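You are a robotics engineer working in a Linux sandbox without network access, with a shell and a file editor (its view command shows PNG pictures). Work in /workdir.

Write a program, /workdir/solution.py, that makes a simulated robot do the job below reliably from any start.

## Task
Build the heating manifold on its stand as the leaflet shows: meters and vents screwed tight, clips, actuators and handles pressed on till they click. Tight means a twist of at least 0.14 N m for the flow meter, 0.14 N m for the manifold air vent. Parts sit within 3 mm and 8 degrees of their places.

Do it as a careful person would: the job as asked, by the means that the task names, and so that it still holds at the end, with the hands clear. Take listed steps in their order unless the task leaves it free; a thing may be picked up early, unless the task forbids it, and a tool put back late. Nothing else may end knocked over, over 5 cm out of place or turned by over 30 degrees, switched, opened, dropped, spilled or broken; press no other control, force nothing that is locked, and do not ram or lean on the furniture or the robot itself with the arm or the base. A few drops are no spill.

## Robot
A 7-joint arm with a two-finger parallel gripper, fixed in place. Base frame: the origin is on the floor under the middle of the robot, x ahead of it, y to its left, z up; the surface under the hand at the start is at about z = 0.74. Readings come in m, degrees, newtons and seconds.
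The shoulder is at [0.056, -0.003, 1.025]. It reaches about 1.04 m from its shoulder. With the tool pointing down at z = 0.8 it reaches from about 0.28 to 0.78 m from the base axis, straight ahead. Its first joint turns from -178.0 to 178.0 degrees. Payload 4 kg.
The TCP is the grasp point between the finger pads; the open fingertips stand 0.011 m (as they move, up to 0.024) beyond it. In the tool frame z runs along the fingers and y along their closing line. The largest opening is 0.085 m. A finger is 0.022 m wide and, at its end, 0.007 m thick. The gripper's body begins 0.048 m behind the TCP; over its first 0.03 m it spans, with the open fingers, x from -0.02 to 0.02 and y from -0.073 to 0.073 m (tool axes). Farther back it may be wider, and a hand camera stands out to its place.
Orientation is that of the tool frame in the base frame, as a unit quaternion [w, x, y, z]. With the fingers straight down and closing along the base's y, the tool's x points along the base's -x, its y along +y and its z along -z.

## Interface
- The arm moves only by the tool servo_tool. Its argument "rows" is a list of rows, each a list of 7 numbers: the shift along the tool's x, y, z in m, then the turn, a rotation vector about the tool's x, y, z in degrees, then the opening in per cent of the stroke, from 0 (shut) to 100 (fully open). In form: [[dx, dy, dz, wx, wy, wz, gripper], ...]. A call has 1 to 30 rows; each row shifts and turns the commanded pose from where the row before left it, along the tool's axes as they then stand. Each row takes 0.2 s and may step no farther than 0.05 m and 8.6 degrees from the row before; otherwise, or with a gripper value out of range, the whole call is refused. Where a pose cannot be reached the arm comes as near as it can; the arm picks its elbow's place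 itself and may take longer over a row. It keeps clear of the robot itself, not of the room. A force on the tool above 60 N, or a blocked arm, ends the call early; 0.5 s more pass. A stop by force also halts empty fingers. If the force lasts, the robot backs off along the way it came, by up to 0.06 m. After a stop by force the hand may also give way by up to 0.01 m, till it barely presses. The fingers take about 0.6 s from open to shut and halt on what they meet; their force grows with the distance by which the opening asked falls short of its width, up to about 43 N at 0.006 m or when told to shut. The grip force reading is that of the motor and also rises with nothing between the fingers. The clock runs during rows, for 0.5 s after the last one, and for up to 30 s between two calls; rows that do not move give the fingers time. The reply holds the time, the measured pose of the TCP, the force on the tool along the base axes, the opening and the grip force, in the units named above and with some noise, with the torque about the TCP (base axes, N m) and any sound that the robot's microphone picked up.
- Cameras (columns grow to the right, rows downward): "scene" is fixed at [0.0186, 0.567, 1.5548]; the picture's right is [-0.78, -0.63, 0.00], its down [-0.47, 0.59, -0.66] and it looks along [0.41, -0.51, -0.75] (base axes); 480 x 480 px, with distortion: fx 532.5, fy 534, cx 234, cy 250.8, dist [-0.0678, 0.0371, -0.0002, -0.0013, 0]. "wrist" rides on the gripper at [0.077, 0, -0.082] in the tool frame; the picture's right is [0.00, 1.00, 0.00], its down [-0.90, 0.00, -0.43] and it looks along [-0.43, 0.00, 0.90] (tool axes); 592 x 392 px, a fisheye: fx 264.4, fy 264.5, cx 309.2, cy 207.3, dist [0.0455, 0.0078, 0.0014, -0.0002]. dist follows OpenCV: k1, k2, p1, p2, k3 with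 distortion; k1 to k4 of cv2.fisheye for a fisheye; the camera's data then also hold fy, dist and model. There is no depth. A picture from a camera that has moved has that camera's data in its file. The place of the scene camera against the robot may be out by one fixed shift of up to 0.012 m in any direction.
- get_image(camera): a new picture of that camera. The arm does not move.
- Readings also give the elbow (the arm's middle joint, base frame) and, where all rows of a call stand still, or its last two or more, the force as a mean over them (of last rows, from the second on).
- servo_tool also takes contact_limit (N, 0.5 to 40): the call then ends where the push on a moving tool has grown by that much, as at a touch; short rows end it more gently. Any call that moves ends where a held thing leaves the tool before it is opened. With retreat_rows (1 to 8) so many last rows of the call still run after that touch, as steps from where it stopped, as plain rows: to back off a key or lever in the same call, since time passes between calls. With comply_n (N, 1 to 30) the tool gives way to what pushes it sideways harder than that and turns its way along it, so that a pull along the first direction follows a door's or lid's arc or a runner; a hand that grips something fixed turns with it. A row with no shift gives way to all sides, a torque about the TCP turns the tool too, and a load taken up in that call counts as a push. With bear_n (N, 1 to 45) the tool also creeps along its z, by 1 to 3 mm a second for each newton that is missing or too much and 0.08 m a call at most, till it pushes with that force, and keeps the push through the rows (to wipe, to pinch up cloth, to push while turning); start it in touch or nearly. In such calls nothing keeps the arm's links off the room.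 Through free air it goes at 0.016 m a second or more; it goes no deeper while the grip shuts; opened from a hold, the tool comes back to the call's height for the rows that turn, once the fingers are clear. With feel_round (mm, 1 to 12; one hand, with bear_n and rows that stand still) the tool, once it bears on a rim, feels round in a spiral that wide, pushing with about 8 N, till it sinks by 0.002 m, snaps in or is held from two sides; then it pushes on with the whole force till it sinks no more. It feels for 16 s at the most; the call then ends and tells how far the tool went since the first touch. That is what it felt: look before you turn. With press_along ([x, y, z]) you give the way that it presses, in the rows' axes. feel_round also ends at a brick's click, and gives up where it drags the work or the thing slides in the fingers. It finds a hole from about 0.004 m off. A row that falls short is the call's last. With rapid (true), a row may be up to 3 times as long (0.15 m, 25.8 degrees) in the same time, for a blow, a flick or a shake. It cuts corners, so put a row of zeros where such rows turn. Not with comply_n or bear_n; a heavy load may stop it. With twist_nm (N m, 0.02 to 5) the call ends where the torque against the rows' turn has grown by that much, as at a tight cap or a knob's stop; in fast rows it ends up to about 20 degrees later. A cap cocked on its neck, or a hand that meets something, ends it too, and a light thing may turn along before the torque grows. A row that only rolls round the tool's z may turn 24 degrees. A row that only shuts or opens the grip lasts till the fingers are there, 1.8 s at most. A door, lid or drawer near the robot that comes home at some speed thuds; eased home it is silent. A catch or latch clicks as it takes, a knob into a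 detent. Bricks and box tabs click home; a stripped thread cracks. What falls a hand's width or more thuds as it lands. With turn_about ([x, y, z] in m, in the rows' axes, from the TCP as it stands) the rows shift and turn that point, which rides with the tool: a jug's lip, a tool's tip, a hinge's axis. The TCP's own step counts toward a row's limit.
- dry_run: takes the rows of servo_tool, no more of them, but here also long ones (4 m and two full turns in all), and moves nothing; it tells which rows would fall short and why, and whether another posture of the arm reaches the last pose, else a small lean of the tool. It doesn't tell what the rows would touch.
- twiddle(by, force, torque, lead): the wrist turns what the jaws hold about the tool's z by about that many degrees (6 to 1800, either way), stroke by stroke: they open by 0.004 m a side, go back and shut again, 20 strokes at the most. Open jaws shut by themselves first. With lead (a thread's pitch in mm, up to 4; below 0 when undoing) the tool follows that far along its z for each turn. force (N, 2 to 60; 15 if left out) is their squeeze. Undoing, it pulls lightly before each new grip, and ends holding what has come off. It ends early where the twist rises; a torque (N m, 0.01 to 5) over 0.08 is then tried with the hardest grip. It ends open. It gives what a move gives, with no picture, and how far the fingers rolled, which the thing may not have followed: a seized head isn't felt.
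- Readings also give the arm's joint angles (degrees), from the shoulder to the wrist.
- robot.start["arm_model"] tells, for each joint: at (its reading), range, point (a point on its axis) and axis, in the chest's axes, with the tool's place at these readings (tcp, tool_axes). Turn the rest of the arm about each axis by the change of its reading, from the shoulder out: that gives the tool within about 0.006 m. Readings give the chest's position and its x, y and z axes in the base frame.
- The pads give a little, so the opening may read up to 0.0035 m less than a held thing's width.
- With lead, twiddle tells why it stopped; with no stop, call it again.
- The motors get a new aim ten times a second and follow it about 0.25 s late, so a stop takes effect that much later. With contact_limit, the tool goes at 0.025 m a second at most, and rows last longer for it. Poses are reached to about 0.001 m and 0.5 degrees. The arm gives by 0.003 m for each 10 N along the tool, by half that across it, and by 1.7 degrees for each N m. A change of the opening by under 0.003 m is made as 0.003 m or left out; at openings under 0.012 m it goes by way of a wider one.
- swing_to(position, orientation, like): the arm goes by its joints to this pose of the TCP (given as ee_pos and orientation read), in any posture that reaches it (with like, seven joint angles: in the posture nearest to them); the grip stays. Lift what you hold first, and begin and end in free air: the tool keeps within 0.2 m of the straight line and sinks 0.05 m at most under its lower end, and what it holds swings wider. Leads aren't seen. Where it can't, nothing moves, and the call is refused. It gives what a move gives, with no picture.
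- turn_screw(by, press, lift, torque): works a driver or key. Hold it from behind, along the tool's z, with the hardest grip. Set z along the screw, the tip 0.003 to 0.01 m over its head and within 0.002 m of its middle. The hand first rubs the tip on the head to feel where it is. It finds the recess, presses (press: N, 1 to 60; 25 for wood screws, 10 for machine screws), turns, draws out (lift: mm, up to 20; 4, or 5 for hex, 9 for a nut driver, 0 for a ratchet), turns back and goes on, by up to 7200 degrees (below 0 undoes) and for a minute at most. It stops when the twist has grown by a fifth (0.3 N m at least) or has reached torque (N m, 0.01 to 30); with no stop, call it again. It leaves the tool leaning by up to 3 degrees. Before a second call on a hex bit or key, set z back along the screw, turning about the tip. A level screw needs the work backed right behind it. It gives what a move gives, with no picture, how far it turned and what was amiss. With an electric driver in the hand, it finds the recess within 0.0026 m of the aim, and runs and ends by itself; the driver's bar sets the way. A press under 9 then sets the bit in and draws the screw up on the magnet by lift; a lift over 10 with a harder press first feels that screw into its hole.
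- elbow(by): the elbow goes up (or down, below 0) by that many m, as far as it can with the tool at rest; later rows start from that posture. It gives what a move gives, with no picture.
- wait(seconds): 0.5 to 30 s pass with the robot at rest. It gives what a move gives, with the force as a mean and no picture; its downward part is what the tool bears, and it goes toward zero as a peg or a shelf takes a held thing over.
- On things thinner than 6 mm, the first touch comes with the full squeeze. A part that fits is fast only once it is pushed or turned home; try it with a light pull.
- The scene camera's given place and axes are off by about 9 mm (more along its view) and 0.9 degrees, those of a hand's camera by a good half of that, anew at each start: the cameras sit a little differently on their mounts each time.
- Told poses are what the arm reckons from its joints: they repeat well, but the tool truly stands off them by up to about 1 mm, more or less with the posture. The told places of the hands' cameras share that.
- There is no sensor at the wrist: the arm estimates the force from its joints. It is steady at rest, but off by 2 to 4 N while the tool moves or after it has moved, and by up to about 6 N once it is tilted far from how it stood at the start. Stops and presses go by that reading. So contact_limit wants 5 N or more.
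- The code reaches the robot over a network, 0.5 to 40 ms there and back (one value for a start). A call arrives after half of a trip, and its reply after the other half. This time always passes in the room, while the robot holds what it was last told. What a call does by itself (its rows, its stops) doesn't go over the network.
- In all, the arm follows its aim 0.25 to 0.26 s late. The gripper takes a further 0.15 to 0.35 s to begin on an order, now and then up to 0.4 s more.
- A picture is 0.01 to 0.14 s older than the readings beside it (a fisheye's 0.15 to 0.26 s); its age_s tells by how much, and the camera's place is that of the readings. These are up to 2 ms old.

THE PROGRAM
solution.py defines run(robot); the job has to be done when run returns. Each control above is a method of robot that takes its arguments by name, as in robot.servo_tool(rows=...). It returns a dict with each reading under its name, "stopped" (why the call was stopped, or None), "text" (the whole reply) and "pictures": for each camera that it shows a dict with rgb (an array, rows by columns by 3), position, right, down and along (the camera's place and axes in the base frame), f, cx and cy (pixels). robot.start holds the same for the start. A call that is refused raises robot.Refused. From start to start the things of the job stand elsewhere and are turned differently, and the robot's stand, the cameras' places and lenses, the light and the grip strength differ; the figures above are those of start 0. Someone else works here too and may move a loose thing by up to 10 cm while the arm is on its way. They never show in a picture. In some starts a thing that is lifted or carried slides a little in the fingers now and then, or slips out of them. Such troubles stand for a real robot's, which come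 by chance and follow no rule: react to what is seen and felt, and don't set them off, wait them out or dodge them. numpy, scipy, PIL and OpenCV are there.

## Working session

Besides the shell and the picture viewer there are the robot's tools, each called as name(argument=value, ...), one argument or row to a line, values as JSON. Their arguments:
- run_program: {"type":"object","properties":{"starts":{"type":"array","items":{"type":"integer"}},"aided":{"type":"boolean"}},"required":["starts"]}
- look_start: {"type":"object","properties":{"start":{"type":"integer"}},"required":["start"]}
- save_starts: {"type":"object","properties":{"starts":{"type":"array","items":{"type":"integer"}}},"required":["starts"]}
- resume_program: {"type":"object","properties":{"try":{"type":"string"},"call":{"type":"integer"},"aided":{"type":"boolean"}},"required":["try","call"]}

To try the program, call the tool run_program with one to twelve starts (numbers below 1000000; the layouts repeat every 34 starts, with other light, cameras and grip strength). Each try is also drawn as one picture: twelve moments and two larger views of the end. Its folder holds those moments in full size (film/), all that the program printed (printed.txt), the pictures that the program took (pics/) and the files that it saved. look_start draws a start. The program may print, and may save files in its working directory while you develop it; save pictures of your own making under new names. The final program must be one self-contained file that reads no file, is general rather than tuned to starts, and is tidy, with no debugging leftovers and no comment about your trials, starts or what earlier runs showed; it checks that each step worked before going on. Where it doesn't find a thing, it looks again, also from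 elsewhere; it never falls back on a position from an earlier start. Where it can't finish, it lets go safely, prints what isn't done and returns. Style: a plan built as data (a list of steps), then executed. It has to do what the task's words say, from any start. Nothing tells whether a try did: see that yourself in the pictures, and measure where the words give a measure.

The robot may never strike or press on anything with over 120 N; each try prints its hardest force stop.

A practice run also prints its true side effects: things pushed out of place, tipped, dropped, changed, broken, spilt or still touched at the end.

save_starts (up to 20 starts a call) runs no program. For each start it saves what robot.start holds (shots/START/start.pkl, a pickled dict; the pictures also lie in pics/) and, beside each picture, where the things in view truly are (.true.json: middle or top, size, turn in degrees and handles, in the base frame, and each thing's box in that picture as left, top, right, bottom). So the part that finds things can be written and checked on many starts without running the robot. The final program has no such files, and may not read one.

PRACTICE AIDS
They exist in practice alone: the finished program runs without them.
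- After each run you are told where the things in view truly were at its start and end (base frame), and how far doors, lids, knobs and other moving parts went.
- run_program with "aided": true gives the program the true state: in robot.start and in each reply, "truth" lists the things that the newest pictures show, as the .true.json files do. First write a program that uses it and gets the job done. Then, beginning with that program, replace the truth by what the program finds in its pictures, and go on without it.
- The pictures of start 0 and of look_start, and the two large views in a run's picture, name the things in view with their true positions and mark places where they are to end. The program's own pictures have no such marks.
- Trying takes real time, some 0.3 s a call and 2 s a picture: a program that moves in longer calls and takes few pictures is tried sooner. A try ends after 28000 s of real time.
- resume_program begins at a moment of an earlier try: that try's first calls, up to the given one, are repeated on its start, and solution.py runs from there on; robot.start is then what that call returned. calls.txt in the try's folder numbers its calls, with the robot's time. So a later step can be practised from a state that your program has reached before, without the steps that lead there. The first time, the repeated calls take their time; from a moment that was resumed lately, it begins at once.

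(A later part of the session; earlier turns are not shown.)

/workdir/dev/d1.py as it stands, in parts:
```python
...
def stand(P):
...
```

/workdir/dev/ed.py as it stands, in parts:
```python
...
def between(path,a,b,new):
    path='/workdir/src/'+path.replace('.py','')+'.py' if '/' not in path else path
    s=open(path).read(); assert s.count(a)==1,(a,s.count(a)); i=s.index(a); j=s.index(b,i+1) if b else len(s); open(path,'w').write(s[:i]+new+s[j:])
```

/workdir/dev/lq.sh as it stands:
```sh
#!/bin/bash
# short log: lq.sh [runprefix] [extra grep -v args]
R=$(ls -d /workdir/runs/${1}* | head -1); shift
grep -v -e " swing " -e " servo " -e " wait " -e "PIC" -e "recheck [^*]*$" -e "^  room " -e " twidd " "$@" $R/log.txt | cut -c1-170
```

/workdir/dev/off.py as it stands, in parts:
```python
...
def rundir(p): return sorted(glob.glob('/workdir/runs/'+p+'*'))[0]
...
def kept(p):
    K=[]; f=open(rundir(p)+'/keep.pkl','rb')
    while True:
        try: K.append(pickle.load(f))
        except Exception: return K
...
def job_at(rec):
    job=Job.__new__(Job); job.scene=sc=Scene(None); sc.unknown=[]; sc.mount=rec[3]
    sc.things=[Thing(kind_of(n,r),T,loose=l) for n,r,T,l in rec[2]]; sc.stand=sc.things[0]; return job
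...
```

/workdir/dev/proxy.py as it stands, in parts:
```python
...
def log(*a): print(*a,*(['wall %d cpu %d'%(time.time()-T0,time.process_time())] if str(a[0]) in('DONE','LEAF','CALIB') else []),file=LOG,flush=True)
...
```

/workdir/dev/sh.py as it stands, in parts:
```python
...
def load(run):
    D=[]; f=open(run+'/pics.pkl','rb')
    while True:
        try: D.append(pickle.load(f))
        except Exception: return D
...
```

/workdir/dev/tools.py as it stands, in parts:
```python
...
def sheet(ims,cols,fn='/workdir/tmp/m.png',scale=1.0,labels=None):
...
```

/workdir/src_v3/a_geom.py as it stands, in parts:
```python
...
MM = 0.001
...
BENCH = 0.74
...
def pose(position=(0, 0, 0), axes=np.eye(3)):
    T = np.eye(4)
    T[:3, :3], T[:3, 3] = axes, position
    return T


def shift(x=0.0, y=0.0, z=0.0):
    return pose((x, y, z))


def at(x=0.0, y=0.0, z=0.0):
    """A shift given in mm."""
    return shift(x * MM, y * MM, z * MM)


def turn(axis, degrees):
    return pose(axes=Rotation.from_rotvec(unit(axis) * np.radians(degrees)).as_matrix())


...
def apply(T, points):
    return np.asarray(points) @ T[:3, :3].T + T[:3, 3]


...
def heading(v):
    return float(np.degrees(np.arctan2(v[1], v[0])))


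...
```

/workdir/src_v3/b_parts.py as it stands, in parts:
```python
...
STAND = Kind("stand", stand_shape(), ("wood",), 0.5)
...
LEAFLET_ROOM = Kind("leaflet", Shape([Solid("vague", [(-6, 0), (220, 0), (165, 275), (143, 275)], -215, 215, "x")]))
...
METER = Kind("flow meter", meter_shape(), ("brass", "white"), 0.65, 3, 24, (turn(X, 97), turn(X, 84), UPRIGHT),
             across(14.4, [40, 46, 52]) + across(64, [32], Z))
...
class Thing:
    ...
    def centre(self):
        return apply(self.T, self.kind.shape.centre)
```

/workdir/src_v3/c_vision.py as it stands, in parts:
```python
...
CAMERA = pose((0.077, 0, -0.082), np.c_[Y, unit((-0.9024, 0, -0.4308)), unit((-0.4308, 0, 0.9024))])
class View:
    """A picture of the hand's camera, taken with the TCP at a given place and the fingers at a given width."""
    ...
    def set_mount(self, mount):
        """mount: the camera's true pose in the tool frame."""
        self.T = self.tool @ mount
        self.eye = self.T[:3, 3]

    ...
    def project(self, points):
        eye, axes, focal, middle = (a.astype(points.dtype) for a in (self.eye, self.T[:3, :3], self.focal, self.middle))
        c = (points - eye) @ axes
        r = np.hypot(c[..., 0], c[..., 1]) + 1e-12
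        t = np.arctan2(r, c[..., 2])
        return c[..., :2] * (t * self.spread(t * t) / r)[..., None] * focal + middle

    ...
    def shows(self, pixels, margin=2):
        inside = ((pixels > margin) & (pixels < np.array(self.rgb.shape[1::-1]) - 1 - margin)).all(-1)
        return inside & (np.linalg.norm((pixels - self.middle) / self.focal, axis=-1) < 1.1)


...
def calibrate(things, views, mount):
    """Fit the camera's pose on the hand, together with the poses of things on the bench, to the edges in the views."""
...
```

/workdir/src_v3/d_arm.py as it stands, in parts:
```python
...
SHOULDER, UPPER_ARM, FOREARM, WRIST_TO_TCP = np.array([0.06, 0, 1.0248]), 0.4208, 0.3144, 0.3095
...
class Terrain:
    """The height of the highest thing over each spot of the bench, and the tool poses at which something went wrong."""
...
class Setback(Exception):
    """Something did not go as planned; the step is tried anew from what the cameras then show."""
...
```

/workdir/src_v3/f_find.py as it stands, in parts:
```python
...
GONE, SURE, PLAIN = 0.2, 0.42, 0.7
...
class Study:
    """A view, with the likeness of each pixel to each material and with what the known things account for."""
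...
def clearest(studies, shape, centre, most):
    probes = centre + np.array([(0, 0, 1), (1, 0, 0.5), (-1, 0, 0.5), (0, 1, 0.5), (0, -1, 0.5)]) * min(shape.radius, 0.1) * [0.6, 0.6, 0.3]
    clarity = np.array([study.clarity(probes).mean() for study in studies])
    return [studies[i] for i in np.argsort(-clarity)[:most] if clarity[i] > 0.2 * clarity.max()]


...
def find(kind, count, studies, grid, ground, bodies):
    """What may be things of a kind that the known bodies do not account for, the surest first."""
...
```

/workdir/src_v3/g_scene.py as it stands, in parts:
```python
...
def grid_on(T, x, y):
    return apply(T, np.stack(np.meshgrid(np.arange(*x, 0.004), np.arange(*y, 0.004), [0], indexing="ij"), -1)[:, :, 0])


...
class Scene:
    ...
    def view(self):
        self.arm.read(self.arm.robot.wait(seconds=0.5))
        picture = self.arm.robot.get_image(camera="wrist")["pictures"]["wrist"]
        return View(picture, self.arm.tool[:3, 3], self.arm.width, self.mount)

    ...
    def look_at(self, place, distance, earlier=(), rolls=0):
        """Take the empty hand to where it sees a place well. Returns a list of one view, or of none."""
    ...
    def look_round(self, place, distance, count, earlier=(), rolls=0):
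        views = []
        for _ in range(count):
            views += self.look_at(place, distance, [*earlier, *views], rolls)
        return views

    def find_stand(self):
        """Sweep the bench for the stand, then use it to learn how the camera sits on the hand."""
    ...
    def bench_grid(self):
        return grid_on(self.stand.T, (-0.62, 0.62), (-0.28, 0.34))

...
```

View /workdir/tmp/m.png

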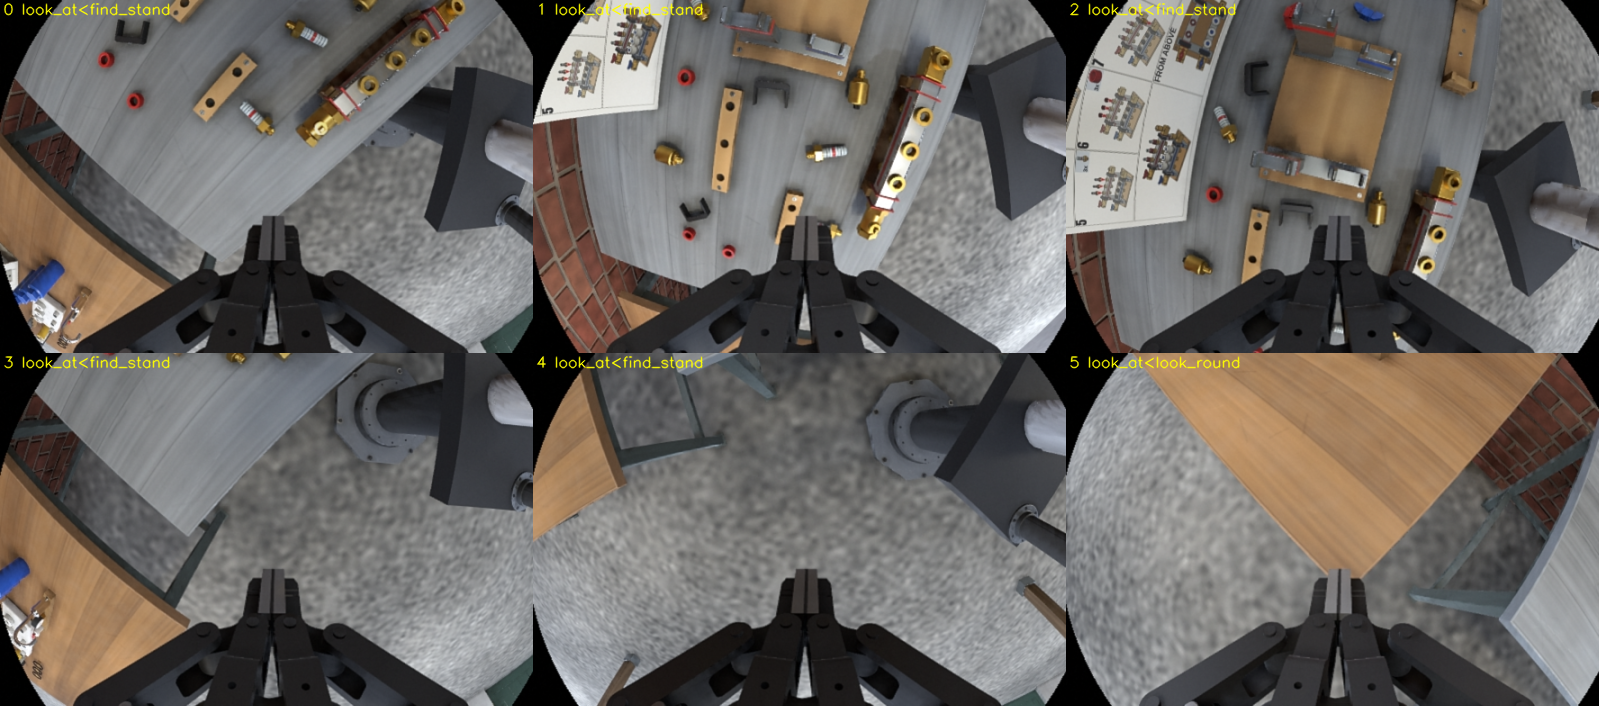

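```bash
cd /workdir && for r in runs/03[2456]*; do echo $r $(grep -m2 -e STAND -e CALIB $r/log.txt | cut -c1-80| tr '\n' ' '); done
```

```text
runs/032_start0 STAND [0.91] CALIB 0.5 [3.3 4. 0.9] [525. -49.9 739.9] -89.98 wall 47 cpu 3
runs/032_start1 STAND [0.61] CALIB 0.46 [ 1.4 -0.9 -4.1] [ 524.7 -100.2 739.9] -89.98 wall 49 cpu 3
runs/032_start2 STAND [0.85] CALIB 0.46 [-1.1 0.2 1.9] [ 5.248e+02 -1.000e-01 7.399e+02] -89.96 wall 46 cp
runs/032_start4 STAND [0.82] CALIB 0.52 [ 2.8 3.1 -7.9] [373. 442.3 739.9] -44.96 wall 49 cpu 2
runs/032_start5 STAND [1.11] CALIB 0.63 [ 0.7 -2.8 -1. ] [474.7 200.3 739.9] -89.96 wall 43 cpu 3
runs/032_start6 STAND [0.82] CALIB 0.49 [ 0.6 3.2 -5.8] [525. -99.7 739.9] -89.96 wall 45 cpu 3
runs/032_start7 STAND [0.54] CALIB 0.57 [ 1.8 -2.3 -9.5] [525.2 50.4 739.9] -89.89 wall 49 cpu 3
runs/032_start8 STAND [1.16] CALIB 0.57 [-1.9 -1.2 2.6] [625. 100. 739.9] -89.99 wall 44 cpu 3
runs/032_start9 STAND [0.67, 0.11] CALIB 0.48 [ 3.6 -1.3 -0.3] [524.8 50. 739.9] -89.98 wall 45 cpu 4
runs/034_start10 STAND [1.5, 0.11] CALIB 0.57 [-5.2 -0. -0. ] [574.7 100. 740. ] -89.95 wall 47 cpu 3
runs/034_start11 STAND [0.81, 0.28] CALIB 0.46 [ 4.1 -2.7 -11.7] [ 525. -149.9 740. ] -90.04 wall 47 cpu 4
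runs/034_start12 STAND [1.02] CALIB 0.55 [-0.7 1. -0.9] [371. 442.2 740. ] -45.17 wall 43 cpu 2
runs/034_start13 STAND [0.8, 0.11] CALIB 0.57 [-0.2 7.1 11.2] [474.5 50. 740. ] -90.03 wall 40 cpu 2
runs/034_start14 STAND [0.94] CALIB 0.57 [-6.4 6.5 9.9] [525. -0. 739.9] -90.07 wall 43 cpu 2
runs/034_start15 STAND [1.09, 0.24] CALIB 0.59 [-2.6 -0.4 7. ] [475.4 299.6 739.9] -89.79 wall 41 cpu 2
runs/034_start16 STAND [0.91, 0.13] CALIB 0.56 [-2.6 -1.8 -6.7] [525.4 99.6 740. ] -90.11 wall 42 cpu 3
runs/034_start3 STAND [1.2] CALIB 0.57 [-2.8 2.8 5.6] [524.3 -49.2 740. ] -89.83 wall 43 cpu 2
runs/034_start8 STAND [1.19] CALIB 0.58 [-1.9 -1.1 2.6] [625. 100. 739.9] -90.0 wall 43 cpu 2
runs/035_start17 STAND [0.84] CALIB 0.57 [ 2.6 2.2 -9.4] [575.1 -99.7 739.9] -90.0 wall 43 cpu 3
runs/035_start18 STAND [1.13] CALIB 0.61 [-1.7 2.9 3.2] [5.251e+02 3.000e-01 7.399e+02] -90.01 wall 44 cpu 3
runs/035_start19 STAND [1.31] CALIB 0.51 [-6.8 1.1 2.3] [5.247e+02 2.000e-01 7.399e+02] -90.02 wall 47 cpu 3
runs/035_start20 STAND [1.24] CALIB 0.59 [12.7 -4.4 -2. ] [442.5 370.9 740. ] -44.87 wall 45 cpu 2
runs/035_start21 STAND [0.91] CALIB 0.64 [ 1. 0.2 -3.4] [477.2 405.8 740. ] -45.23 wall 51 cpu 2
runs/035_start22 STAND [1.26, 0.0] CALIB 0.56 [ 4.1 2.9 -4.4] [5.246e+02 2.000e-01 7.399e+02] -90.05 wall 46 cpu 3
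runs/035_start23 STAND [1.13] CALIB 0.59 [ 7.2 3.5 -4.9] [524.6 0.9 740. ] -89.85 wall 45 cpu 3
runs/035_start24 STAND [0.88] CALIB 0.6 [ 3.2 2.7 -12. ] [477.3 336. 739.9] -44.92 wall 50 cpu 3
runs/035_start25 STAND [0.89, 0.0] CALIB 0.53 [-4.3 -1.8 11.9] [ 5.248e+02 -4.000e-01 7.399e+02] -90.09 wall 46 cp
runs/036_start26 STAND [0.83] CALIB 0.6 [-7.3 -2.4 7.2] [475.2 -99.8 739.8] -89.98 wall 42 cpu 3
runs/036_start27 STAND [1.14] CALIB 0.53 [ 0.2 -3.9 -4.5] [512.1 371.3 740. ] -44.71 wall 47 cpu 2
runs/036_start28 STAND [1.08] CALIB 0.58 [-5.6 1. 7.1] [406.6 406.3 739.9] -45.01 wall 45 cpu 2
runs/036_start29 STAND [0.85] CALIB 0.63 [ 4.5 -2. -5.6] [406.7 407. 739.9] -44.76 wall 42 cpu 2
runs/036_start30 STAND [0.46, 0.34] CALIB 0.05 [-1.6 3.2 -4.7] [813.3 518.8 740. ] -136.12 wall 51 cpu 4
runs/036_start31 STAND [0.85] CALIB 0.58 [-0.6 2. -7.4] [477.2 407.1 739.8] -45.04 wall 48 cpu 3
runs/036_start32 STAND [0.85] CALIB 0.54 [ 4.9 -2.2 -11.4] [524.5 -50.4 740. ] -90.06 wall 43 cpu 2
runs/036_start33 STAND [1.25] CALIB 0.49 [0.2 3.4 0.7] [477.4 335. 739.9] -45.12 wall 47 cpu 2
```

```bash
cd /workdir && cat > tmp/ed1.py <<'EOF'
import sys; sys.path.insert(0,'/workdir')
from dev.ed import *
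between('g_scene','    def find_stand(self):','    def bench_grid(self):','''    def find_stand(self):
        """Sweep the bench for the stand. Returns the views taken."""
        views, grid = [], grid_on(shift(z=BENCH), (0.1, 0.76), (-0.66, 0.66))
        for reach, azimuths in ((0.46, (0, -24, -48, 24, 48)), (0.58, (72, 36, 0, -36, -72)), (0.4, (-84, -12, 12, 84))):
            for azimuth in azimuths:
                views += self.look_at(apply(turn(Z, azimuth), (reach, 0, BENCH)) + SHOULDER * X, 0.37)
            studies = [Study(view, []) for view in views]
            found = find(STAND, 3, studies, grid, Terrain([]), [])
            log('STAND', [round(f.sure, 2) for f in found])  # DBG
            for thing in [thing for thing in found if thing.sure > GONE and np.linalg.norm((thing.centre - SHOULDER)[:2]) < 0.75][:2]:
                if close := self.prove_stand(thing, studies):
                    return views + close
        raise Setback("the stand is not found")

    def prove_stand(self, found, studies):
        """Learn from close views of the stand how the camera sits on the hand. Returns them, or none if it is not the stand."""
        T = found.T if found.T[:3, 1] @ (found.centre - SHOULDER) > 0 else found.T @ turn(Z, 180)
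        self.stand = Thing(STAND, T, loose=False)
        self.things = [self.stand, Thing(LEAFLET_ROOM, T @ at(10, 180), loose=False)]
        near = [study.view for study in clearest(studies, STAND.shape, self.stand.centre, 3)]
        self.mount, _ = calibrate([self.stand], near, self.mount)
        close = self.look_round(self.stand.centre, 0.25, 6, rolls=3)
        self.mount, support = calibrate([self.stand], near + close, self.mount)
        log('CALIB', round(support, 2), np.round((self.mount - CAMERA)[:3, 3] / MM, 1), np.round(self.stand.T[:3, 3] / MM, 1), round(heading(self.stand.T[:3, 0]), 2))  # DBG
        if support < 0.3:
            self.mount, self.stand, self.things, close = CAMERA, None, [], []
        for study in studies:
            study.view.set_mount(self.mount)
        return close

''')
EOF
./py tmp/ed1.py; cat > dev/t11.py <<'EOF'
from dev.off import *
import itertools
def first(run,n):
    f=open(rundir(run)+'/pics.pkl','rb'); return [pickle.load(f) for _ in range(n)]
for run in sys.argv[1:] or [r.split('/')[-1] for r in sorted(glob.glob('/workdir/runs/03[2456]*'))]:
    V=[View(d['pic'],d['p'],d['w'],CAMERA) for d in first(run,5)]
    t=time.time(); F=find(STAND,3,[Study(v,[]) for v in V],grid_on(shift(z=BENCH), (0.1, 0.76), (-0.66, 0.66)),Terrain([]),[])
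    print(run,[(round(f.sure,2),*np.int32(f.T[:2,3]/MM).tolist(),int(heading(f.T[:3,0]))) for f in F[:3]],round(time.time()-t,1),flush=True)
EOF
./py -m dev.t11
```

```text
032_start0 [(0.91, 523, -56, -90)] 3.8
032_start1 [(0.62, 525, -101, -90)] 4.7
032_start2 [(0.85, 523, -3, -90)] 3.0
032_start4 [(0.82, 369, 441, -45), (0.0, 1029, 462, 175), (0.0, 767, 448, -157)] 3.6
032_start5 [(1.11, 476, 201, -89), (0.0, 779, 105, 175)] 3.8
032_start6 [(0.82, 523, -102, -90)] 3.6
032_start7 [(0.54, 529, 53, -89)] 3.4
032_start8 [(1.16, 623, 102, -90)] 4.9
032_start9 [(0.67, 525, 48, -89), (0.0, 275, -114, 90)] 3.8
034_start10 [(1.5, 572, 99, -90), (0.0, 715, 302, -90)] 4.0
034_start11 [(0.81, 522, -148, 89), (0.34, 235, 740, -90), (0.29, 550, 769, 90)] 2.9
034_start12 [(1.02, 373, 442, -45), (0.0, 458, 232, 45), (0.0, 632, 696, 51)] 3.9
034_start13 [(0.8, 475, 47, -89), (0.09, 849, -758, -35)] 3.6
034_start14 [(0.94, 524, -5, -89)] 3.6
034_start15 [(1.09, 473, 302, -90), (0.0, 812, 135, 161)] 4.1
034_start16 [(0.92, 518, 97, -90), (0.0, 228, -111, -179)] 4.2
034_start3 [(1.2, 523, -52, -89)] 3.0
034_start8 [(1.19, 623, 102, -90)] 4.1
035_start17 [(0.84, 571, -99, -89)] 5.1
035_start18 [(1.14, 526, -2, -89)] 3.5
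035_start19 [(1.31, 520, 2, -89)] 3.8
035_start20 [(1.24, 452, 359, -45), (0.0, 791, 744, -35), (0.0, 809, 559, -119)] 2.8
035_start21 [(0.91, 475, 405, -44), (0.0, 737, 556, 135)] 3.9
035_start22 [(1.26, 522, -4, -90), (0.0, 250, 164, -162)] 6.0
035_start23 [(1.13, 528, -1, -89)] 4.6
035_start24 [(0.88, 474, 331, -45), (0.0, 826, 420, -165)] 3.5
035_start25 [(0.89, 520, 3, -89), (0.0, 272, 180, -85)] 5.9
036_start26 [(0.84, 469, -94, -90), (0.0, 774, -173, -93)] 4.3
036_start27 [(1.14, 508, 374, -44), (0.0, 112, 566, 34), (0.0, 183, 807, -49)] 2.8
036_start28 [(1.08, 401, 410, -45), (0.0, 775, 477, -163)] 3.2
036_start29 [(0.85, 409, 405, -45)] 2.6
036_start30 [(1.1, 374, -374, -135), (0.46, 807, 520, -134)] 4.6
036_start31 [(0.85, 477, 399, -45)] 4.9
036_start32 [(0.85, 529, -48, -90)] 5.0
036_start33 [(1.25, 477, 330, -45)] 4.2
```

```bash
cd /workdir && dev/lq.sh 035_start23 | grep -e meter; ./py -m dev.seat 032_start0 032_start4 032_start5 2>&1 | tail -80
```

```text
  FIND flow meter 3 [(0.96, 505, 165, 751), (0.67, 340, 422, 751), (0.13, 461, 345, 782), (0.0, 452, 85, 832)]
  FIND flow meter 2 [(0.94, 340, 423, 751), (0.03, 461, 344, 786), (0.0, 452, 85, 832)]
('actuator', False) 31
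     col [-2.3  -2.17 -1.94 -1.47 -1.25]
     edge [-0.08  0.03  0.12  0.18  0.21]
     sup [0.07 0.1  0.13 0.17 0.2 ]
     seen [1.28 1.67 3.22 4.78 4.97]
     sure [0. 0. 0. 0. 0.]
('air vent', False) 13
     col [-2.08 -1.95 -1.7  -1.32 -0.93]
     edge [0.09 0.1  0.16 0.2  0.21]
     sup [0.08 0.08 0.1  0.14 0.15]
     seen [1.78 2.11 2.94 4.62 4.85]
     sure [0. 0. 0. 0. 0.]
('air vent', True) 2
     col [0.93 0.94 0.97 0.99 1.  ]
     edge [0.64 0.65 0.69 0.73 0.75]
     sup [0.44 0.45 0.49 0.53 0.54]
     seen [1.36 1.52 2.17 2.81 2.98]
     sure [0.58 0.58 0.61 0.63 0.63]
('blue handle', False) 4
     col [-2.43 -2.4  -2.26 -2.08 -2.03]
     edge [-0.02 -0.01  0.02  0.08  0.09]
     sup [0.12 0.12 0.13 0.18 0.2 ]
     seen [2.03 2.71 4.35 4.48 4.51]
     sure [0. 0. 0. 0. 0.]
('blue handle', True) 5
     col [1.4  1.41 1.48 1.98 2.08]
     edge [0.67 0.67 0.7  0.8  0.83]
     sup [0.5  0.52 0.59 0.63 0.64]
     seen [1.31 1.38 1.76 4.32 4.45]
     sure [0.59 0.6  0.63 0.99 1.08]
('flow meter', False) 11
     col [-1.73 -1.66 -1.54 -1.31 -1.19]
     edge [0.05 0.06 0.15 0.3  0.53]
     sup [0.07 0.09 0.13 0.15 0.17]
     seen [1.18 1.59 3.55 3.95 3.98]
     sure [0. 0. 0. 0. 0.]
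('flow meter', True) 2
     col [-0.06 -0.05  0.01  0.06  0.07]
     edge [0.64 0.65 0.69 0.73 0.74]
     sup [0.45 0.45 0.46 0.46 0.46]
     seen [3.38 3.45 3.74 4.02 4.1 ]
     sure [0.   0.01 0.03 0.06 0.07]
('lock ring', False) 20
     col [-2.7  -2.63 -2.44 -2.03 -1.9 ]
     edge [-0.18 -0.03  0.13  0.57  0.76]
     sup [0.02 0.04 0.12 0.19 0.21]
     seen [1.7  1.91 3.87 4.77 4.95]
     sure [0. 0. 0. 0. 0.]
('lock ring', True) 4
     col [2.02 2.04 2.17 2.3  2.32]
     edge [0.89 0.92 1.01 1.05 1.06]
     sup [0.58 0.59 0.63 0.67 0.67]
     seen [1.31 1.42 1.75 2.17 2.33]
     sure [0.72 0.76 0.89 0.95 0.96]
('red handle', False) 4
     col [-2.58 -2.51 -2.28 -1.59 -1.32]
     edge [-0.23 -0.14  0.08  0.12  0.13]
     sup [0.   0.04 0.14 0.15 0.15]
     seen [1.42 1.52 2.89 4.09 4.12]
     sure [0. 0. 0. 0. 0.]
('red handle', True) 2
     col [2.02 2.04 2.1  2.16 2.18]
     edge [0.67 0.68 0.73 0.78 0.8 ]
     sup [0.54 0.55 0.56 0.57 0.57]
     seen [1.9  2.07 2.75 3.44 3.61]
     sure [0.85 0.87 0.97 1.06 1.08]
('saddle clip', True) 21
     col [-0.74 -0.15  0.14  0.55  0.73]
     edge [0.32 0.49 0.75 0.87 0.94]
     sup [0.06 0.36 0.45 0.57 0.62]
     seen [1.12 1.21 2.43 4.29 4.5 ]
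     sure [0.07 0.21 0.67 1.06 1.17]
```

```bash
cd /workdir && cat > dev/t12.py <<'EOF'
from dev.off import *
from dev.ex import overlay
ims=[]
def crops(run,T,mount,idx,kind,n=6):
    D=load(rundir(run)); V=[View(D[i]['pic'],D[i]['p'],D[i]['w'],mount) for i in idx if i<len(D)]
    th=Thing(kind,T); V=[v for v in V if v.shows(v.project(th.centre[None]),20)[0]]
    V.sort(key=lambda v:np.linalg.norm(v.eye-th.centre))
    for v in V[:n]:
        u,w=np.int32(v.project(th.centre[None])[0]); im=cv2.copyMakeBorder(v.rgb,200,200,200,200,0)[w+155:w+245,u+155:u+245]
        ims.append(cv2.resize(im,None,fx=3,fy=3,interpolation=cv2.INTER_CUBIC))
rec=[k for k in kept('035_start23') if k[1]=='scene'][0]
crops('035_start23',pose((0.464,0.345,0.744)),rec[3],range(60),METER)
for run in ('032_start4','032_start0'):
    K=[k for k in kept(run) if k[1]=='scene' and len(k[4])==9][0]
    job=job_at(K); th=job.scene.things[K[4][8]]
    crops(run,th.T,K[3],range(K[0]-1,K[0]+25),METER)
sheet(ims,6)
EOF
./py -m dev.t12
```

```text
(no output)
```

View /workdir/tmp/m.png

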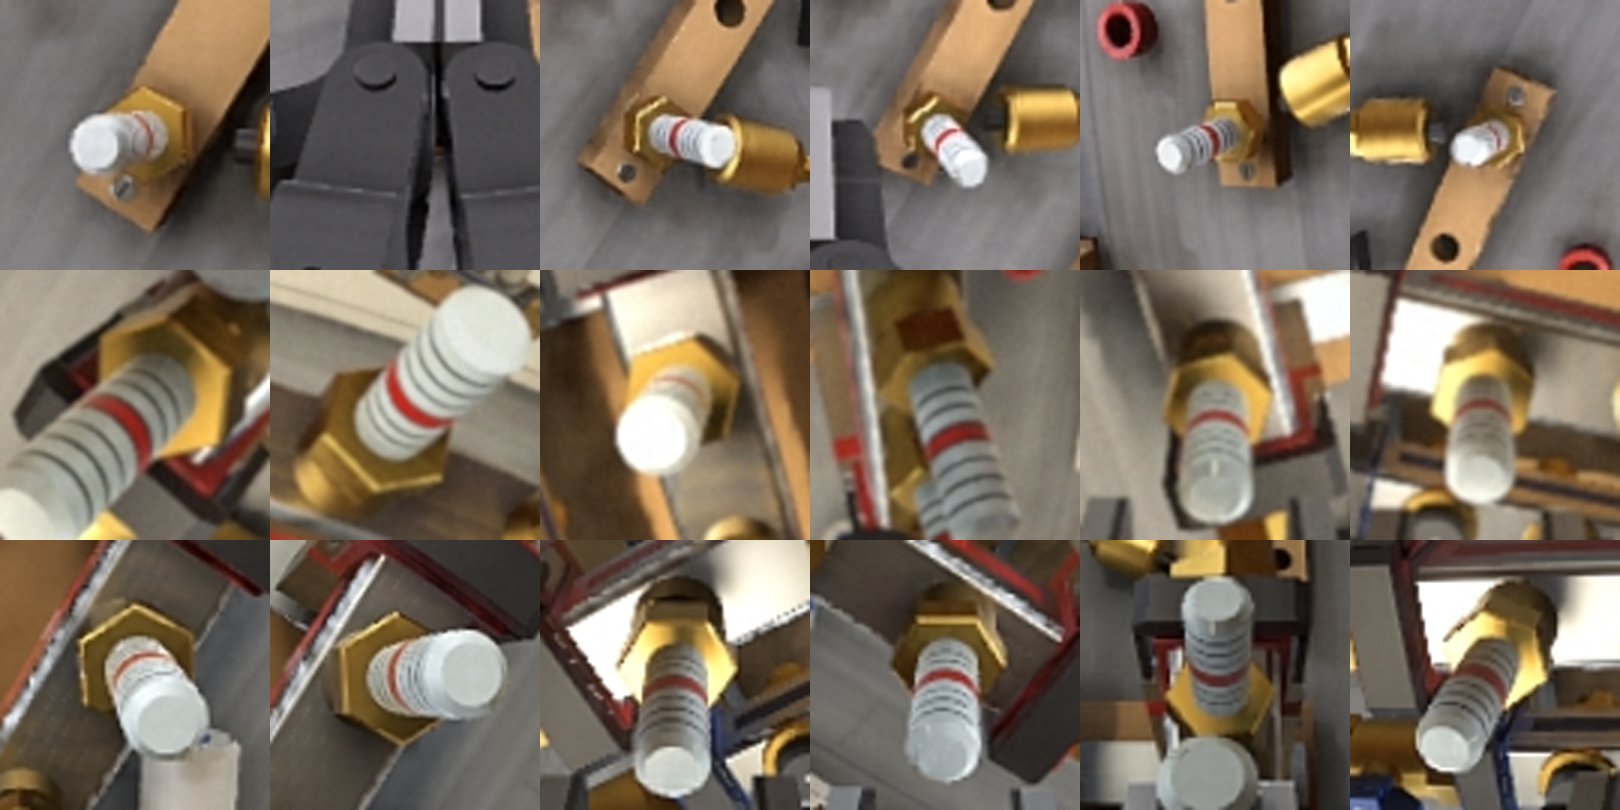

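```bash
cd /workdir && for r in runs/032*; do grep -v -e " swing " -e " servo " -e " wait " -e "PIC" $r/log.txt | grep -A1 -e "  set air vent" -e "  set flow meter" | grep hover | cut -c1-80 | sed "s|^|${r:5} |"; done | sort -k3,3 -k5,5n | head -70
```

```text
032_start2   hover air vent 0.0 0.97 [-0.5 -0.2  0. ] 0.0
032_start5   hover air vent 0.0 0.97 [0.3 0.  0. ] 0.0
032_start5   hover air vent 0.0 0.98 [ 0.8 -0.1  0. ] 0.0
032_start0   hover air vent 0.27 0.98 [-0.8 -0.6  0. ] 0.0
032_start2   hover air vent 0.38 0.97 [-0.4 -0.6  0. ] 0.0
032_start0   hover air vent 0.42 0.98 [ 0.8 -0.6  0. ] 0.0
032_start9   hover air vent 0.47 0.99 [ 0.2 -0.3  0. ] 0.0
032_start1   hover air vent 0.49 0.98 [ 0.  -0.5  0. ] 0.0
032_start1   hover air vent 0.59 0.98 [-0.6 -0.4  0. ] 0.0
032_start2   hover air vent 0.66 0.99 [0.3 0.  0. ] 0.0
032_start9   hover air vent 0.74 0.98 [-0.   0.2  0. ] 0.0
032_start5   hover air vent 0.77 0.96 [-0.3 -0.2  0. ] 0.0
032_start5   hover air vent 0.87 0.96 [-0.  -0.2  0. ] 0.0
032_start0   hover flow meter 0.0 0.91 [-0.  -0.4 -0. ] 0.0
032_start4   hover flow meter 0.0 0.9 [-0.2  0.9  0. ] 0.0
032_start8   hover flow meter 0.0 0.9 [-0.4 -0.2 -0. ] 0.0
032_start2   hover flow meter 0.11 0.89 [ 0.6 -0.3 -0. ] 0.0
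032_start4   hover flow meter 0.11 0.91 [-0.5  0.7 -0. ] 0.0
032_start1   hover flow meter 0.18 0.88 [ 0.5  0.1 -0. ] 0.0
032_start9   hover flow meter 0.23 0.89 [ 0.3  0.1 -0. ] 0.0
032_start5   hover flow meter 0.24 0.9 [-0.5  0.7  0. ] 0.0
032_start0   hover flow meter 0.26 0.91 [-0.4 -0.4 -0. ] 0.0
032_start9   hover flow meter 0.34 0.87 [ 0.  -0.2 -0. ] 0.0
032_start1   hover flow meter 0.4 0.88 [ 0.1 -0.3 -0. ] 0.0
032_start2   hover flow meter 0.53 0.9 [-0.   0.4 -0. ] 0.0
032_start2   hover flow meter 0.58 0.86 [ 0.1 -0.1 -0. ] 0.0
032_start9   hover flow meter 0.61 0.92 [ 0.1 -0.4  0. ] 0.0
032_start8   hover flow meter 0.67 0.88 [-0.3  0.2 -0. ] 0.0
032_start0   hover flow meter 0.77 0.9 [ 0.6  0.2 -0. ] 0.0
032_start8   hover flow meter 0.78 0.88 [ 0.3 -0.1 -0. ] 0.0
032_start0   hover flow meter 0.85 0.89 [-0.   0.3 -0. ] 0.0
032_start1   hover flow meter 0.85 0.87 [ 0.3  0.3 -0. ] 0.0
032_start5   hover flow meter 0.86 0.91 [-0.5 -0.  -0. ] 0.0
```

```bash
cd /workdir && cat dev/slip2.py; ./py -m dev.slip2 030 031 032 2>&1 | cut -c1-200 | tail -40; cat dev/e40.py; grep -v PIC runs/033_start5/log.txt | tail -50 | cut -c1-150
```

```text
from dev.off import *
import re
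for r in sorted(sum([glob.glob('/workdir/runs/'+p+'*') for p in sys.argv[1:]],[])):
    try: Ls=open(r+'/log.txt').read().split('\n')
    except Exception: continue
    if not any(l.startswith('SETBACK') and ('slipped' in l or 'left the tool' in l) for l in Ls): continue
    D=load(r); pic=0; mv=''; hist=[]
    for l in Ls:
        m=re.match(r'\d+ PIC (\d+)',l)
        if m: pic=int(m[1])
        if re.match(r'\d+ (swing|servo|wait) ',l): hist.append(l)
        m=re.match(r'(MOVE|ASIDE) (\w+ ?[a-z]*) (True|False)?',l)
        if m: mv=l; name=m[2].strip().split()[-1]
        if l.startswith('SETBACK') and ('slipped' in l or 'left the tool' in l):
            print(r.split('/')[-1],mv[:75])
            for h in hist[-2:]: print('     ',re.sub(r'F \[[^\]]*\]|q \[[^\]]*\]','',h)[:140])
            get=lambda i:[tuple(np.int32(np.round(np.array(x['centre'])*1000)).tolist())+(x.get('tilt'),) for x in (D[i]['truth'] or []) if name in x['name']]
            b=sum([get(i) for i in range(max(pic-25,0),pic+1)],[])
            for i in range(pic+1,min(pic+30,len(D))):
                a=[x for x in get(i) if not any(np.abs(np.subtract(x[:3],y[:3])).max()<3 for y in b)]
                if a: print('      landed',a,i-pic); break
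      514 swing swing<travel<carry 937.4 [ 477.1 -204.8  881.1]   w 0.0513 46.2
      515 servo order<move<travel 939.1 [ 477.1 -205.2  800.5]  w 0.0399 0.1 stopped in row 5: the held thing left the tool; the commanded pose is
      landed [(499, -172, 748, 90)] 1
031_start7 MOVE red handle False cost 3.1 lean 44 45 w 0.05 [ 592. -251.  748.] [ 525.
      835 swing swing<travel<carry 1510.1 [ 499.5 -357.   838.9]   w 0.0501 46.6
      836 swing swing<travel<carry 1511.8 [ 499.4 -340.4  836.3]   w 0.0276 2.5 stopped: the held thing left the tool; the commanded pose is now t
032_start2 MOVE blue handle True cost 0.4 lean 0 0 w 0.05 [ 444. -320.  750.] [480. 13
      615 swing swing<travel<carry 984.3 [479.4 132.2 962.9]   w 0.0 35.3
      616 servo order<move<travel 985.9 [479.3 131.9 882.5]  w 0.0 35.0
032_start2 MOVE air vent True cost 1.7 lean 54 34 w 0.028399999999999998 [628. 468. 75
      1242 servo order<move<pick 2290.8 [617.  455.5 780.8]  w 0.0287 47.1
      1243 servo order<move<rise 2292.3 [617.  455.6 821.4]  w 0.0 37.6 stopped in row 4: the held thing left the tool; the commanded pose is now 
032_start2 MOVE actuator False cost 1.1 lean 10 10 w 0.05 [ 421. -159.  760.] [ 497. -
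      1325 servo order<move<pick 2510.6 [ 419.9 -159.2  782.6]  w 0.05 46.1
      1326 servo order<move<rise 2511.7 [ 420.3 -159.3  823. ]  w 0.0393 0.0 stopped in row 4: the held thing left the tool; the commanded pose is
      landed [(430, -155, 760, 90)] 1
032_start5 MOVE saddle clip False cost 2.7 lean 34 55 w 0.051000000000000004 [315. 560
      210 servo order<move<rise 359.6 [301.9 560.3 819.3]  w 0.0508 44.5
      211 swing swing<swing<travel 360.8 [302.7 561.2 818.8]   w 0.0 16.9 stopped: the held thing left the tool; the commanded pose is now the mea
      landed [(328, 559, 758, 0)] 1
032_start6 MOVE saddle clip True cost 1.3 lean 0 0 w 0.051000000000000004 [525. 380. 7
      438 servo order<move<rise 680.6 [524.6 378.9 837.1]  w 0.0508 45.6
      439 swing swing<travel<carry 682.9 [582.2 241.  906.2]   w 0.034 3.0 heard: thud stopped: the held thing left the tool; the commanded pose i
      landed [(598, 421, 748, 90)] 1
032_start6 MOVE saddle clip False cost 3.1 lean 39 50 w 0.051000000000000004 [598. 421
      473 swing swing<travel<carry 731.3 [555.2 345.4 843. ]   w 0.0508 45.3
      474 swing swing<travel<carry 734.3 [530.8 376.1 835.9]   w 0.0024 2.8 stopped: the held thing left the tool; the commanded pose is now the m
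      landed [(619, 521, 758, 180)] 1
032_start6 MOVE saddle clip False cost 4.2 lean 34 55 w 0.051000000000000004 [ 717. -3
      527 servo order<move<travel 819.8 [ 706.  -358.6  860.1]  w 0.0508 45.3
      528 swing swing<travel<carry 821.1 [ 674.3 -377.3  851.9]   w 0.0192 2.9 stopped: the held thing left the tool; the commanded pose is now th
      landed [(711, -364, 748, 90)] 1
032_start7 MOVE return bar True cost 1.3 lean 0 0 w 0.032 [ 335. -138.  783.] [480.  5
      240 servo order<move<pick 388.8 [ 335.1 -132.3  814.2]  w 0.0321 46.6
      241 servo order<move<rise 390.2 [ 335.2 -132.5  853.5]  w 0.0 28.4 stopped in row 4: the held thing left the tool; the commanded pose is now
      landed [(480, 56, 859, 1)] 7
032_start7 MOVE saddle clip False cost 8.0 lean 34 55 w 0.051000000000000004 [ 485. -1
      534 swing swing<travel<carry 838.5 [ 344.3 -169.9  880.7]   w 0.0513 46.6
      535 swing swing<travel<carry 840.0 [ 379.2 -163.5  875.1]   w 0.0045 2.7 heard: thud stopped: the held thing left the tool; the commanded po
      landed [(6, 220, 64, 180)] 1

def run(robot):
    robot = Proxy(robot); arm = Arm(robot)
    def show(tag): print(tag, round(arm.opening/MM,1), '->', round(arm.width/MM,1), arm.squeeze)
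    for under in (5,4,3,2.5,2,1.5,1,0.5):
        arm.jaws(0); arm.hold(2); w=arm.width
        arm.jaws(w-under*MM); arm.hold(2); show('from shut %.1f'%under)
    for under in (4,3,2,1.5,1,0.5):
        arm.jaws(0.063); arm.hold(2)
        arm.jaws(w-under*MM); arm.hold(2); show('from open %.1f'%under)
    arm.jaws(w-2*MM); arm.hold(2); show('again')
    arm.rise(0.01); show('lifted')
    arm.jaws(0); arm.hold(2); show('shut')
    arm.jaws(w-2*MM); arm.hold(2); show('relaxed in air')
    arm.lower(0.012); show('down')
    arm.jaws(0.063); arm.hold(2); arm.rise(0.05); arm.jaws(w-2*MM); arm.hold(2); show('empty')
    arm.jaws(0.0124); arm.hold(2); show('empty');  arm.jaws(0.008); arm.hold(2); show('empty')
24 servo order<hold<run 379.2 [301.4 559.8 763.9] F [-0.4, 0.2, 1.4] w 0.0508 16.8
25 servo order<hold<jaws 380.3 [301.4 559.9 764. ] F [-0.3, 0.3, 1.6] w 0.0508 43.5
26 servo order<hold<run 381.2 [301.4 559.9 764. ] F [-0.3, 0.3, 1.6] w 0.0508 43.1
27 servo order<hold<jaws 382.6 [301.4 559.8 763.9] F [-0.3, 0.2, 1.3] w 0.0508 2.1
28 servo order<hold<run 383.5 [301.4 559.8 763.9] F [-0.2, 0.3, 1.1] w 0.0508 2.4
29 servo order<hold<jaws 384.8 [301.4 559.8 764. ] F [-0.4, 0.1, 1.6] w 0.0508 41.1
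30 servo order<hold<run 385.7 [301.4 559.8 764. ] F [-0.3, 0.1, 1.6] w 0.0508 41.0
31 servo order<hold<jaws 387.3 [301.3 559.7 763.9] F [-0.3, 0.2, 1.1] w 0.0508 2.8
32 servo order<hold<run 388.2 [301.3 559.7 763.9] F [-0.3, 0.3, 1.2] w 0.0508 1.9
33 servo order<hold<jaws 389.5 [301.3 559.7 763.9] F [-0.3, 0.2, 1.3] w 0.0628 0.1
34 servo order<hold<run 390.4 [301.3 559.7 763.9] F [-0.3, 0.2, 1.3] w 0.0628 0.1
35 servo order<hold<jaws 391.7 [301.3 559.7 763.9] F [-0.3, 0.3, 1.2] w 0.0508 17.9
36 servo order<hold<run 392.6 [301.3 559.7 763.9] F [-0.2, 0.4, 1.4] w 0.0508 17.5
37 servo order<hold<jaws 393.9 [301.3 559.7 763.9] F [-0.3, 0.3, 1.3] w 0.0636 0.1
38 servo order<hold<run 394.8 [301.3 559.7 763.9] F [-0.3, 0.3, 1.3] w 0.0636 0.0
39 servo order<hold<jaws 396.1 [301.3 559.7 763.9] F [-0.3, 0.3, 1.3] w 0.0508 17.3
40 servo order<hold<run 397.0 [301.3 559.7 763.9] F [-0.3, 0.3, 1.4] w 0.0508 17.7
41 servo order<hold<jaws 398.3 [301.3 559.7 763.9] F [-0.2, 0.3, 1.3] w 0.0636 0.0
42 servo order<hold<run 399.2 [301.3 559.7 763.9] F [-0.4, 0.3, 1.3] w 0.0636 0.1
43 servo order<hold<jaws 400.5 [301.3 559.7 763.9] F [-0.3, 0.2, 1.4] w 0.0508 17.1
44 servo order<hold<run 401.4 [301.3 559.7 763.9] F [-0.3, 0.2, 1.3] w 0.0508 17.6
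45 servo order<hold<jaws 402.7 [301.3 559.7 763.9] F [-0.2, 0.2, 1.3] w 0.0636 0.1
46 servo order<hold<run 403.6 [301.3 559.7 763.9] F [-0.3, 0.2, 1.3] w 0.0636 0.1
47 servo order<hold<jaws 405.1 [301.3 559.7 763.9] F [-0.3, 0.2, 1.4] w 0.0508 16.9
48 servo order<hold<run 406.0 [301.3 559.7 763.9] F [-0.3, 0.3, 1.3] w 0.0508 16.9
49 servo order<hold<jaws 407.3 [301.3 559.7 763.9] F [-0.2, 0.2, 1.3] w 0.0636 0.0
50 servo order<hold<run 408.2 [301.3 559.7 763.9] F [-0.3, 0.3, 1.3] w 0.0636 0.2
51 servo order<hold<jaws 409.5 [301.3 559.7 763.9] F [-0.2, 0.2, 1.2] w 0.0508 1.9
52 servo order<hold<run 410.4 [301.3 559.7 763.9] F [-0.2, 0.2, 1.2] w 0.0508 1.7
53 servo order<hold<jaws 411.5 [301.3 559.7 763.9] F [-0.2, 0.3, 1.3] w 0.0628 0.2
54 servo order<hold<run 412.4 [301.3 559.7 763.9] F [-0.3, 0.2, 1.3] w 0.0628 0.0
55 servo order<hold<jaws 413.7 [301.3 559.7 763.9] F [-0.3, 0.3, 1.4] w 0.0508 0.2
56 servo order<hold<run 414.6 [301.3 559.7 763.9] F [-0.3, 0.2, 1.3] w 0.0508 0.5
57 servo order<hold<jaws 415.7 [301.7 559.9 763.9] F [-0.8, -0.3, 0.9] w 0.0508 17.0
58 servo order<hold<run 416.6 [301.6 560.  764. ] F [-0.9, -0.3, 0.8] w 0.0508 17.7
59 servo order<move<rise 417.5 [301.8 560.6 774.1] F [-0.6, -0.5, 1.2] w 0.0508 17.3
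60 servo order<hold<jaws 418.6 [301.8 560.6 774.1] F [-0.5, -0.5, 1.2] w 0.0508 43.4
61 servo order<hold<run 419.5 [301.8 560.6 774.1] F [-0.5, -0.5, 1.1] w 0.0508 42.7
62 servo order<hold<jaws 420.4 [301.8 560.6 774.1] F [-0.6, -0.5, 1.2] w 0.0508 19.0
63 servo order<hold<run 421.3 [301.8 560.6 774.1] F [-0.6, -0.4, 1.2] w 0.0508 19.6
64 servo order<move<lower 423.0 [301.4 560.6 763.8] F [-2.2, -0.8, 6.4] w 0.0508 19.3
65 servo order<hold<jaws 424.7 [301.3 560.5 763.8] F [-1.7, 0.1, 2.3] w 0.0636 0.1
66 servo order<hold<run 425.6 [301.3 560.5 763.8] F [-1.8, 0.1, 2.3] w 0.0636 0.1
67 servo order<move<rise 427.1 [301.5 560.1 811.4] F [0.5, 0.6, 0.7] w 0.0636 0.1
68 servo order<hold<jaws 428.4 [301.5 560.1 811.4] F [0.5, 0.6, 0.8] w 0.0496 0.0
69 servo order<hold<run 429.3 [301.5 560.1 811.4] F [0.6, 0.6, 0.8] w 0.0496 0.0
70 servo order<hold<jaws 430.6 [301.5 560.1 811.4] F [0.4, 0.6, 0.8] w 0.0124 0.1
71 servo order<hold<run 431.5 [301.4 560.1 811.4] F [0.6, 0.6, 0.8] w 0.0124 0.1
72 servo order<hold<jaws 432.8 [301.5 560.1 811.4] F [0.5, 0.6, 0.7] w 0.0088 0.0
73 servo order<hold<run 433.7 [301.4 560.1 811.4] F [0.5, 0.7, 0.8] w 0.0088 0.1
```

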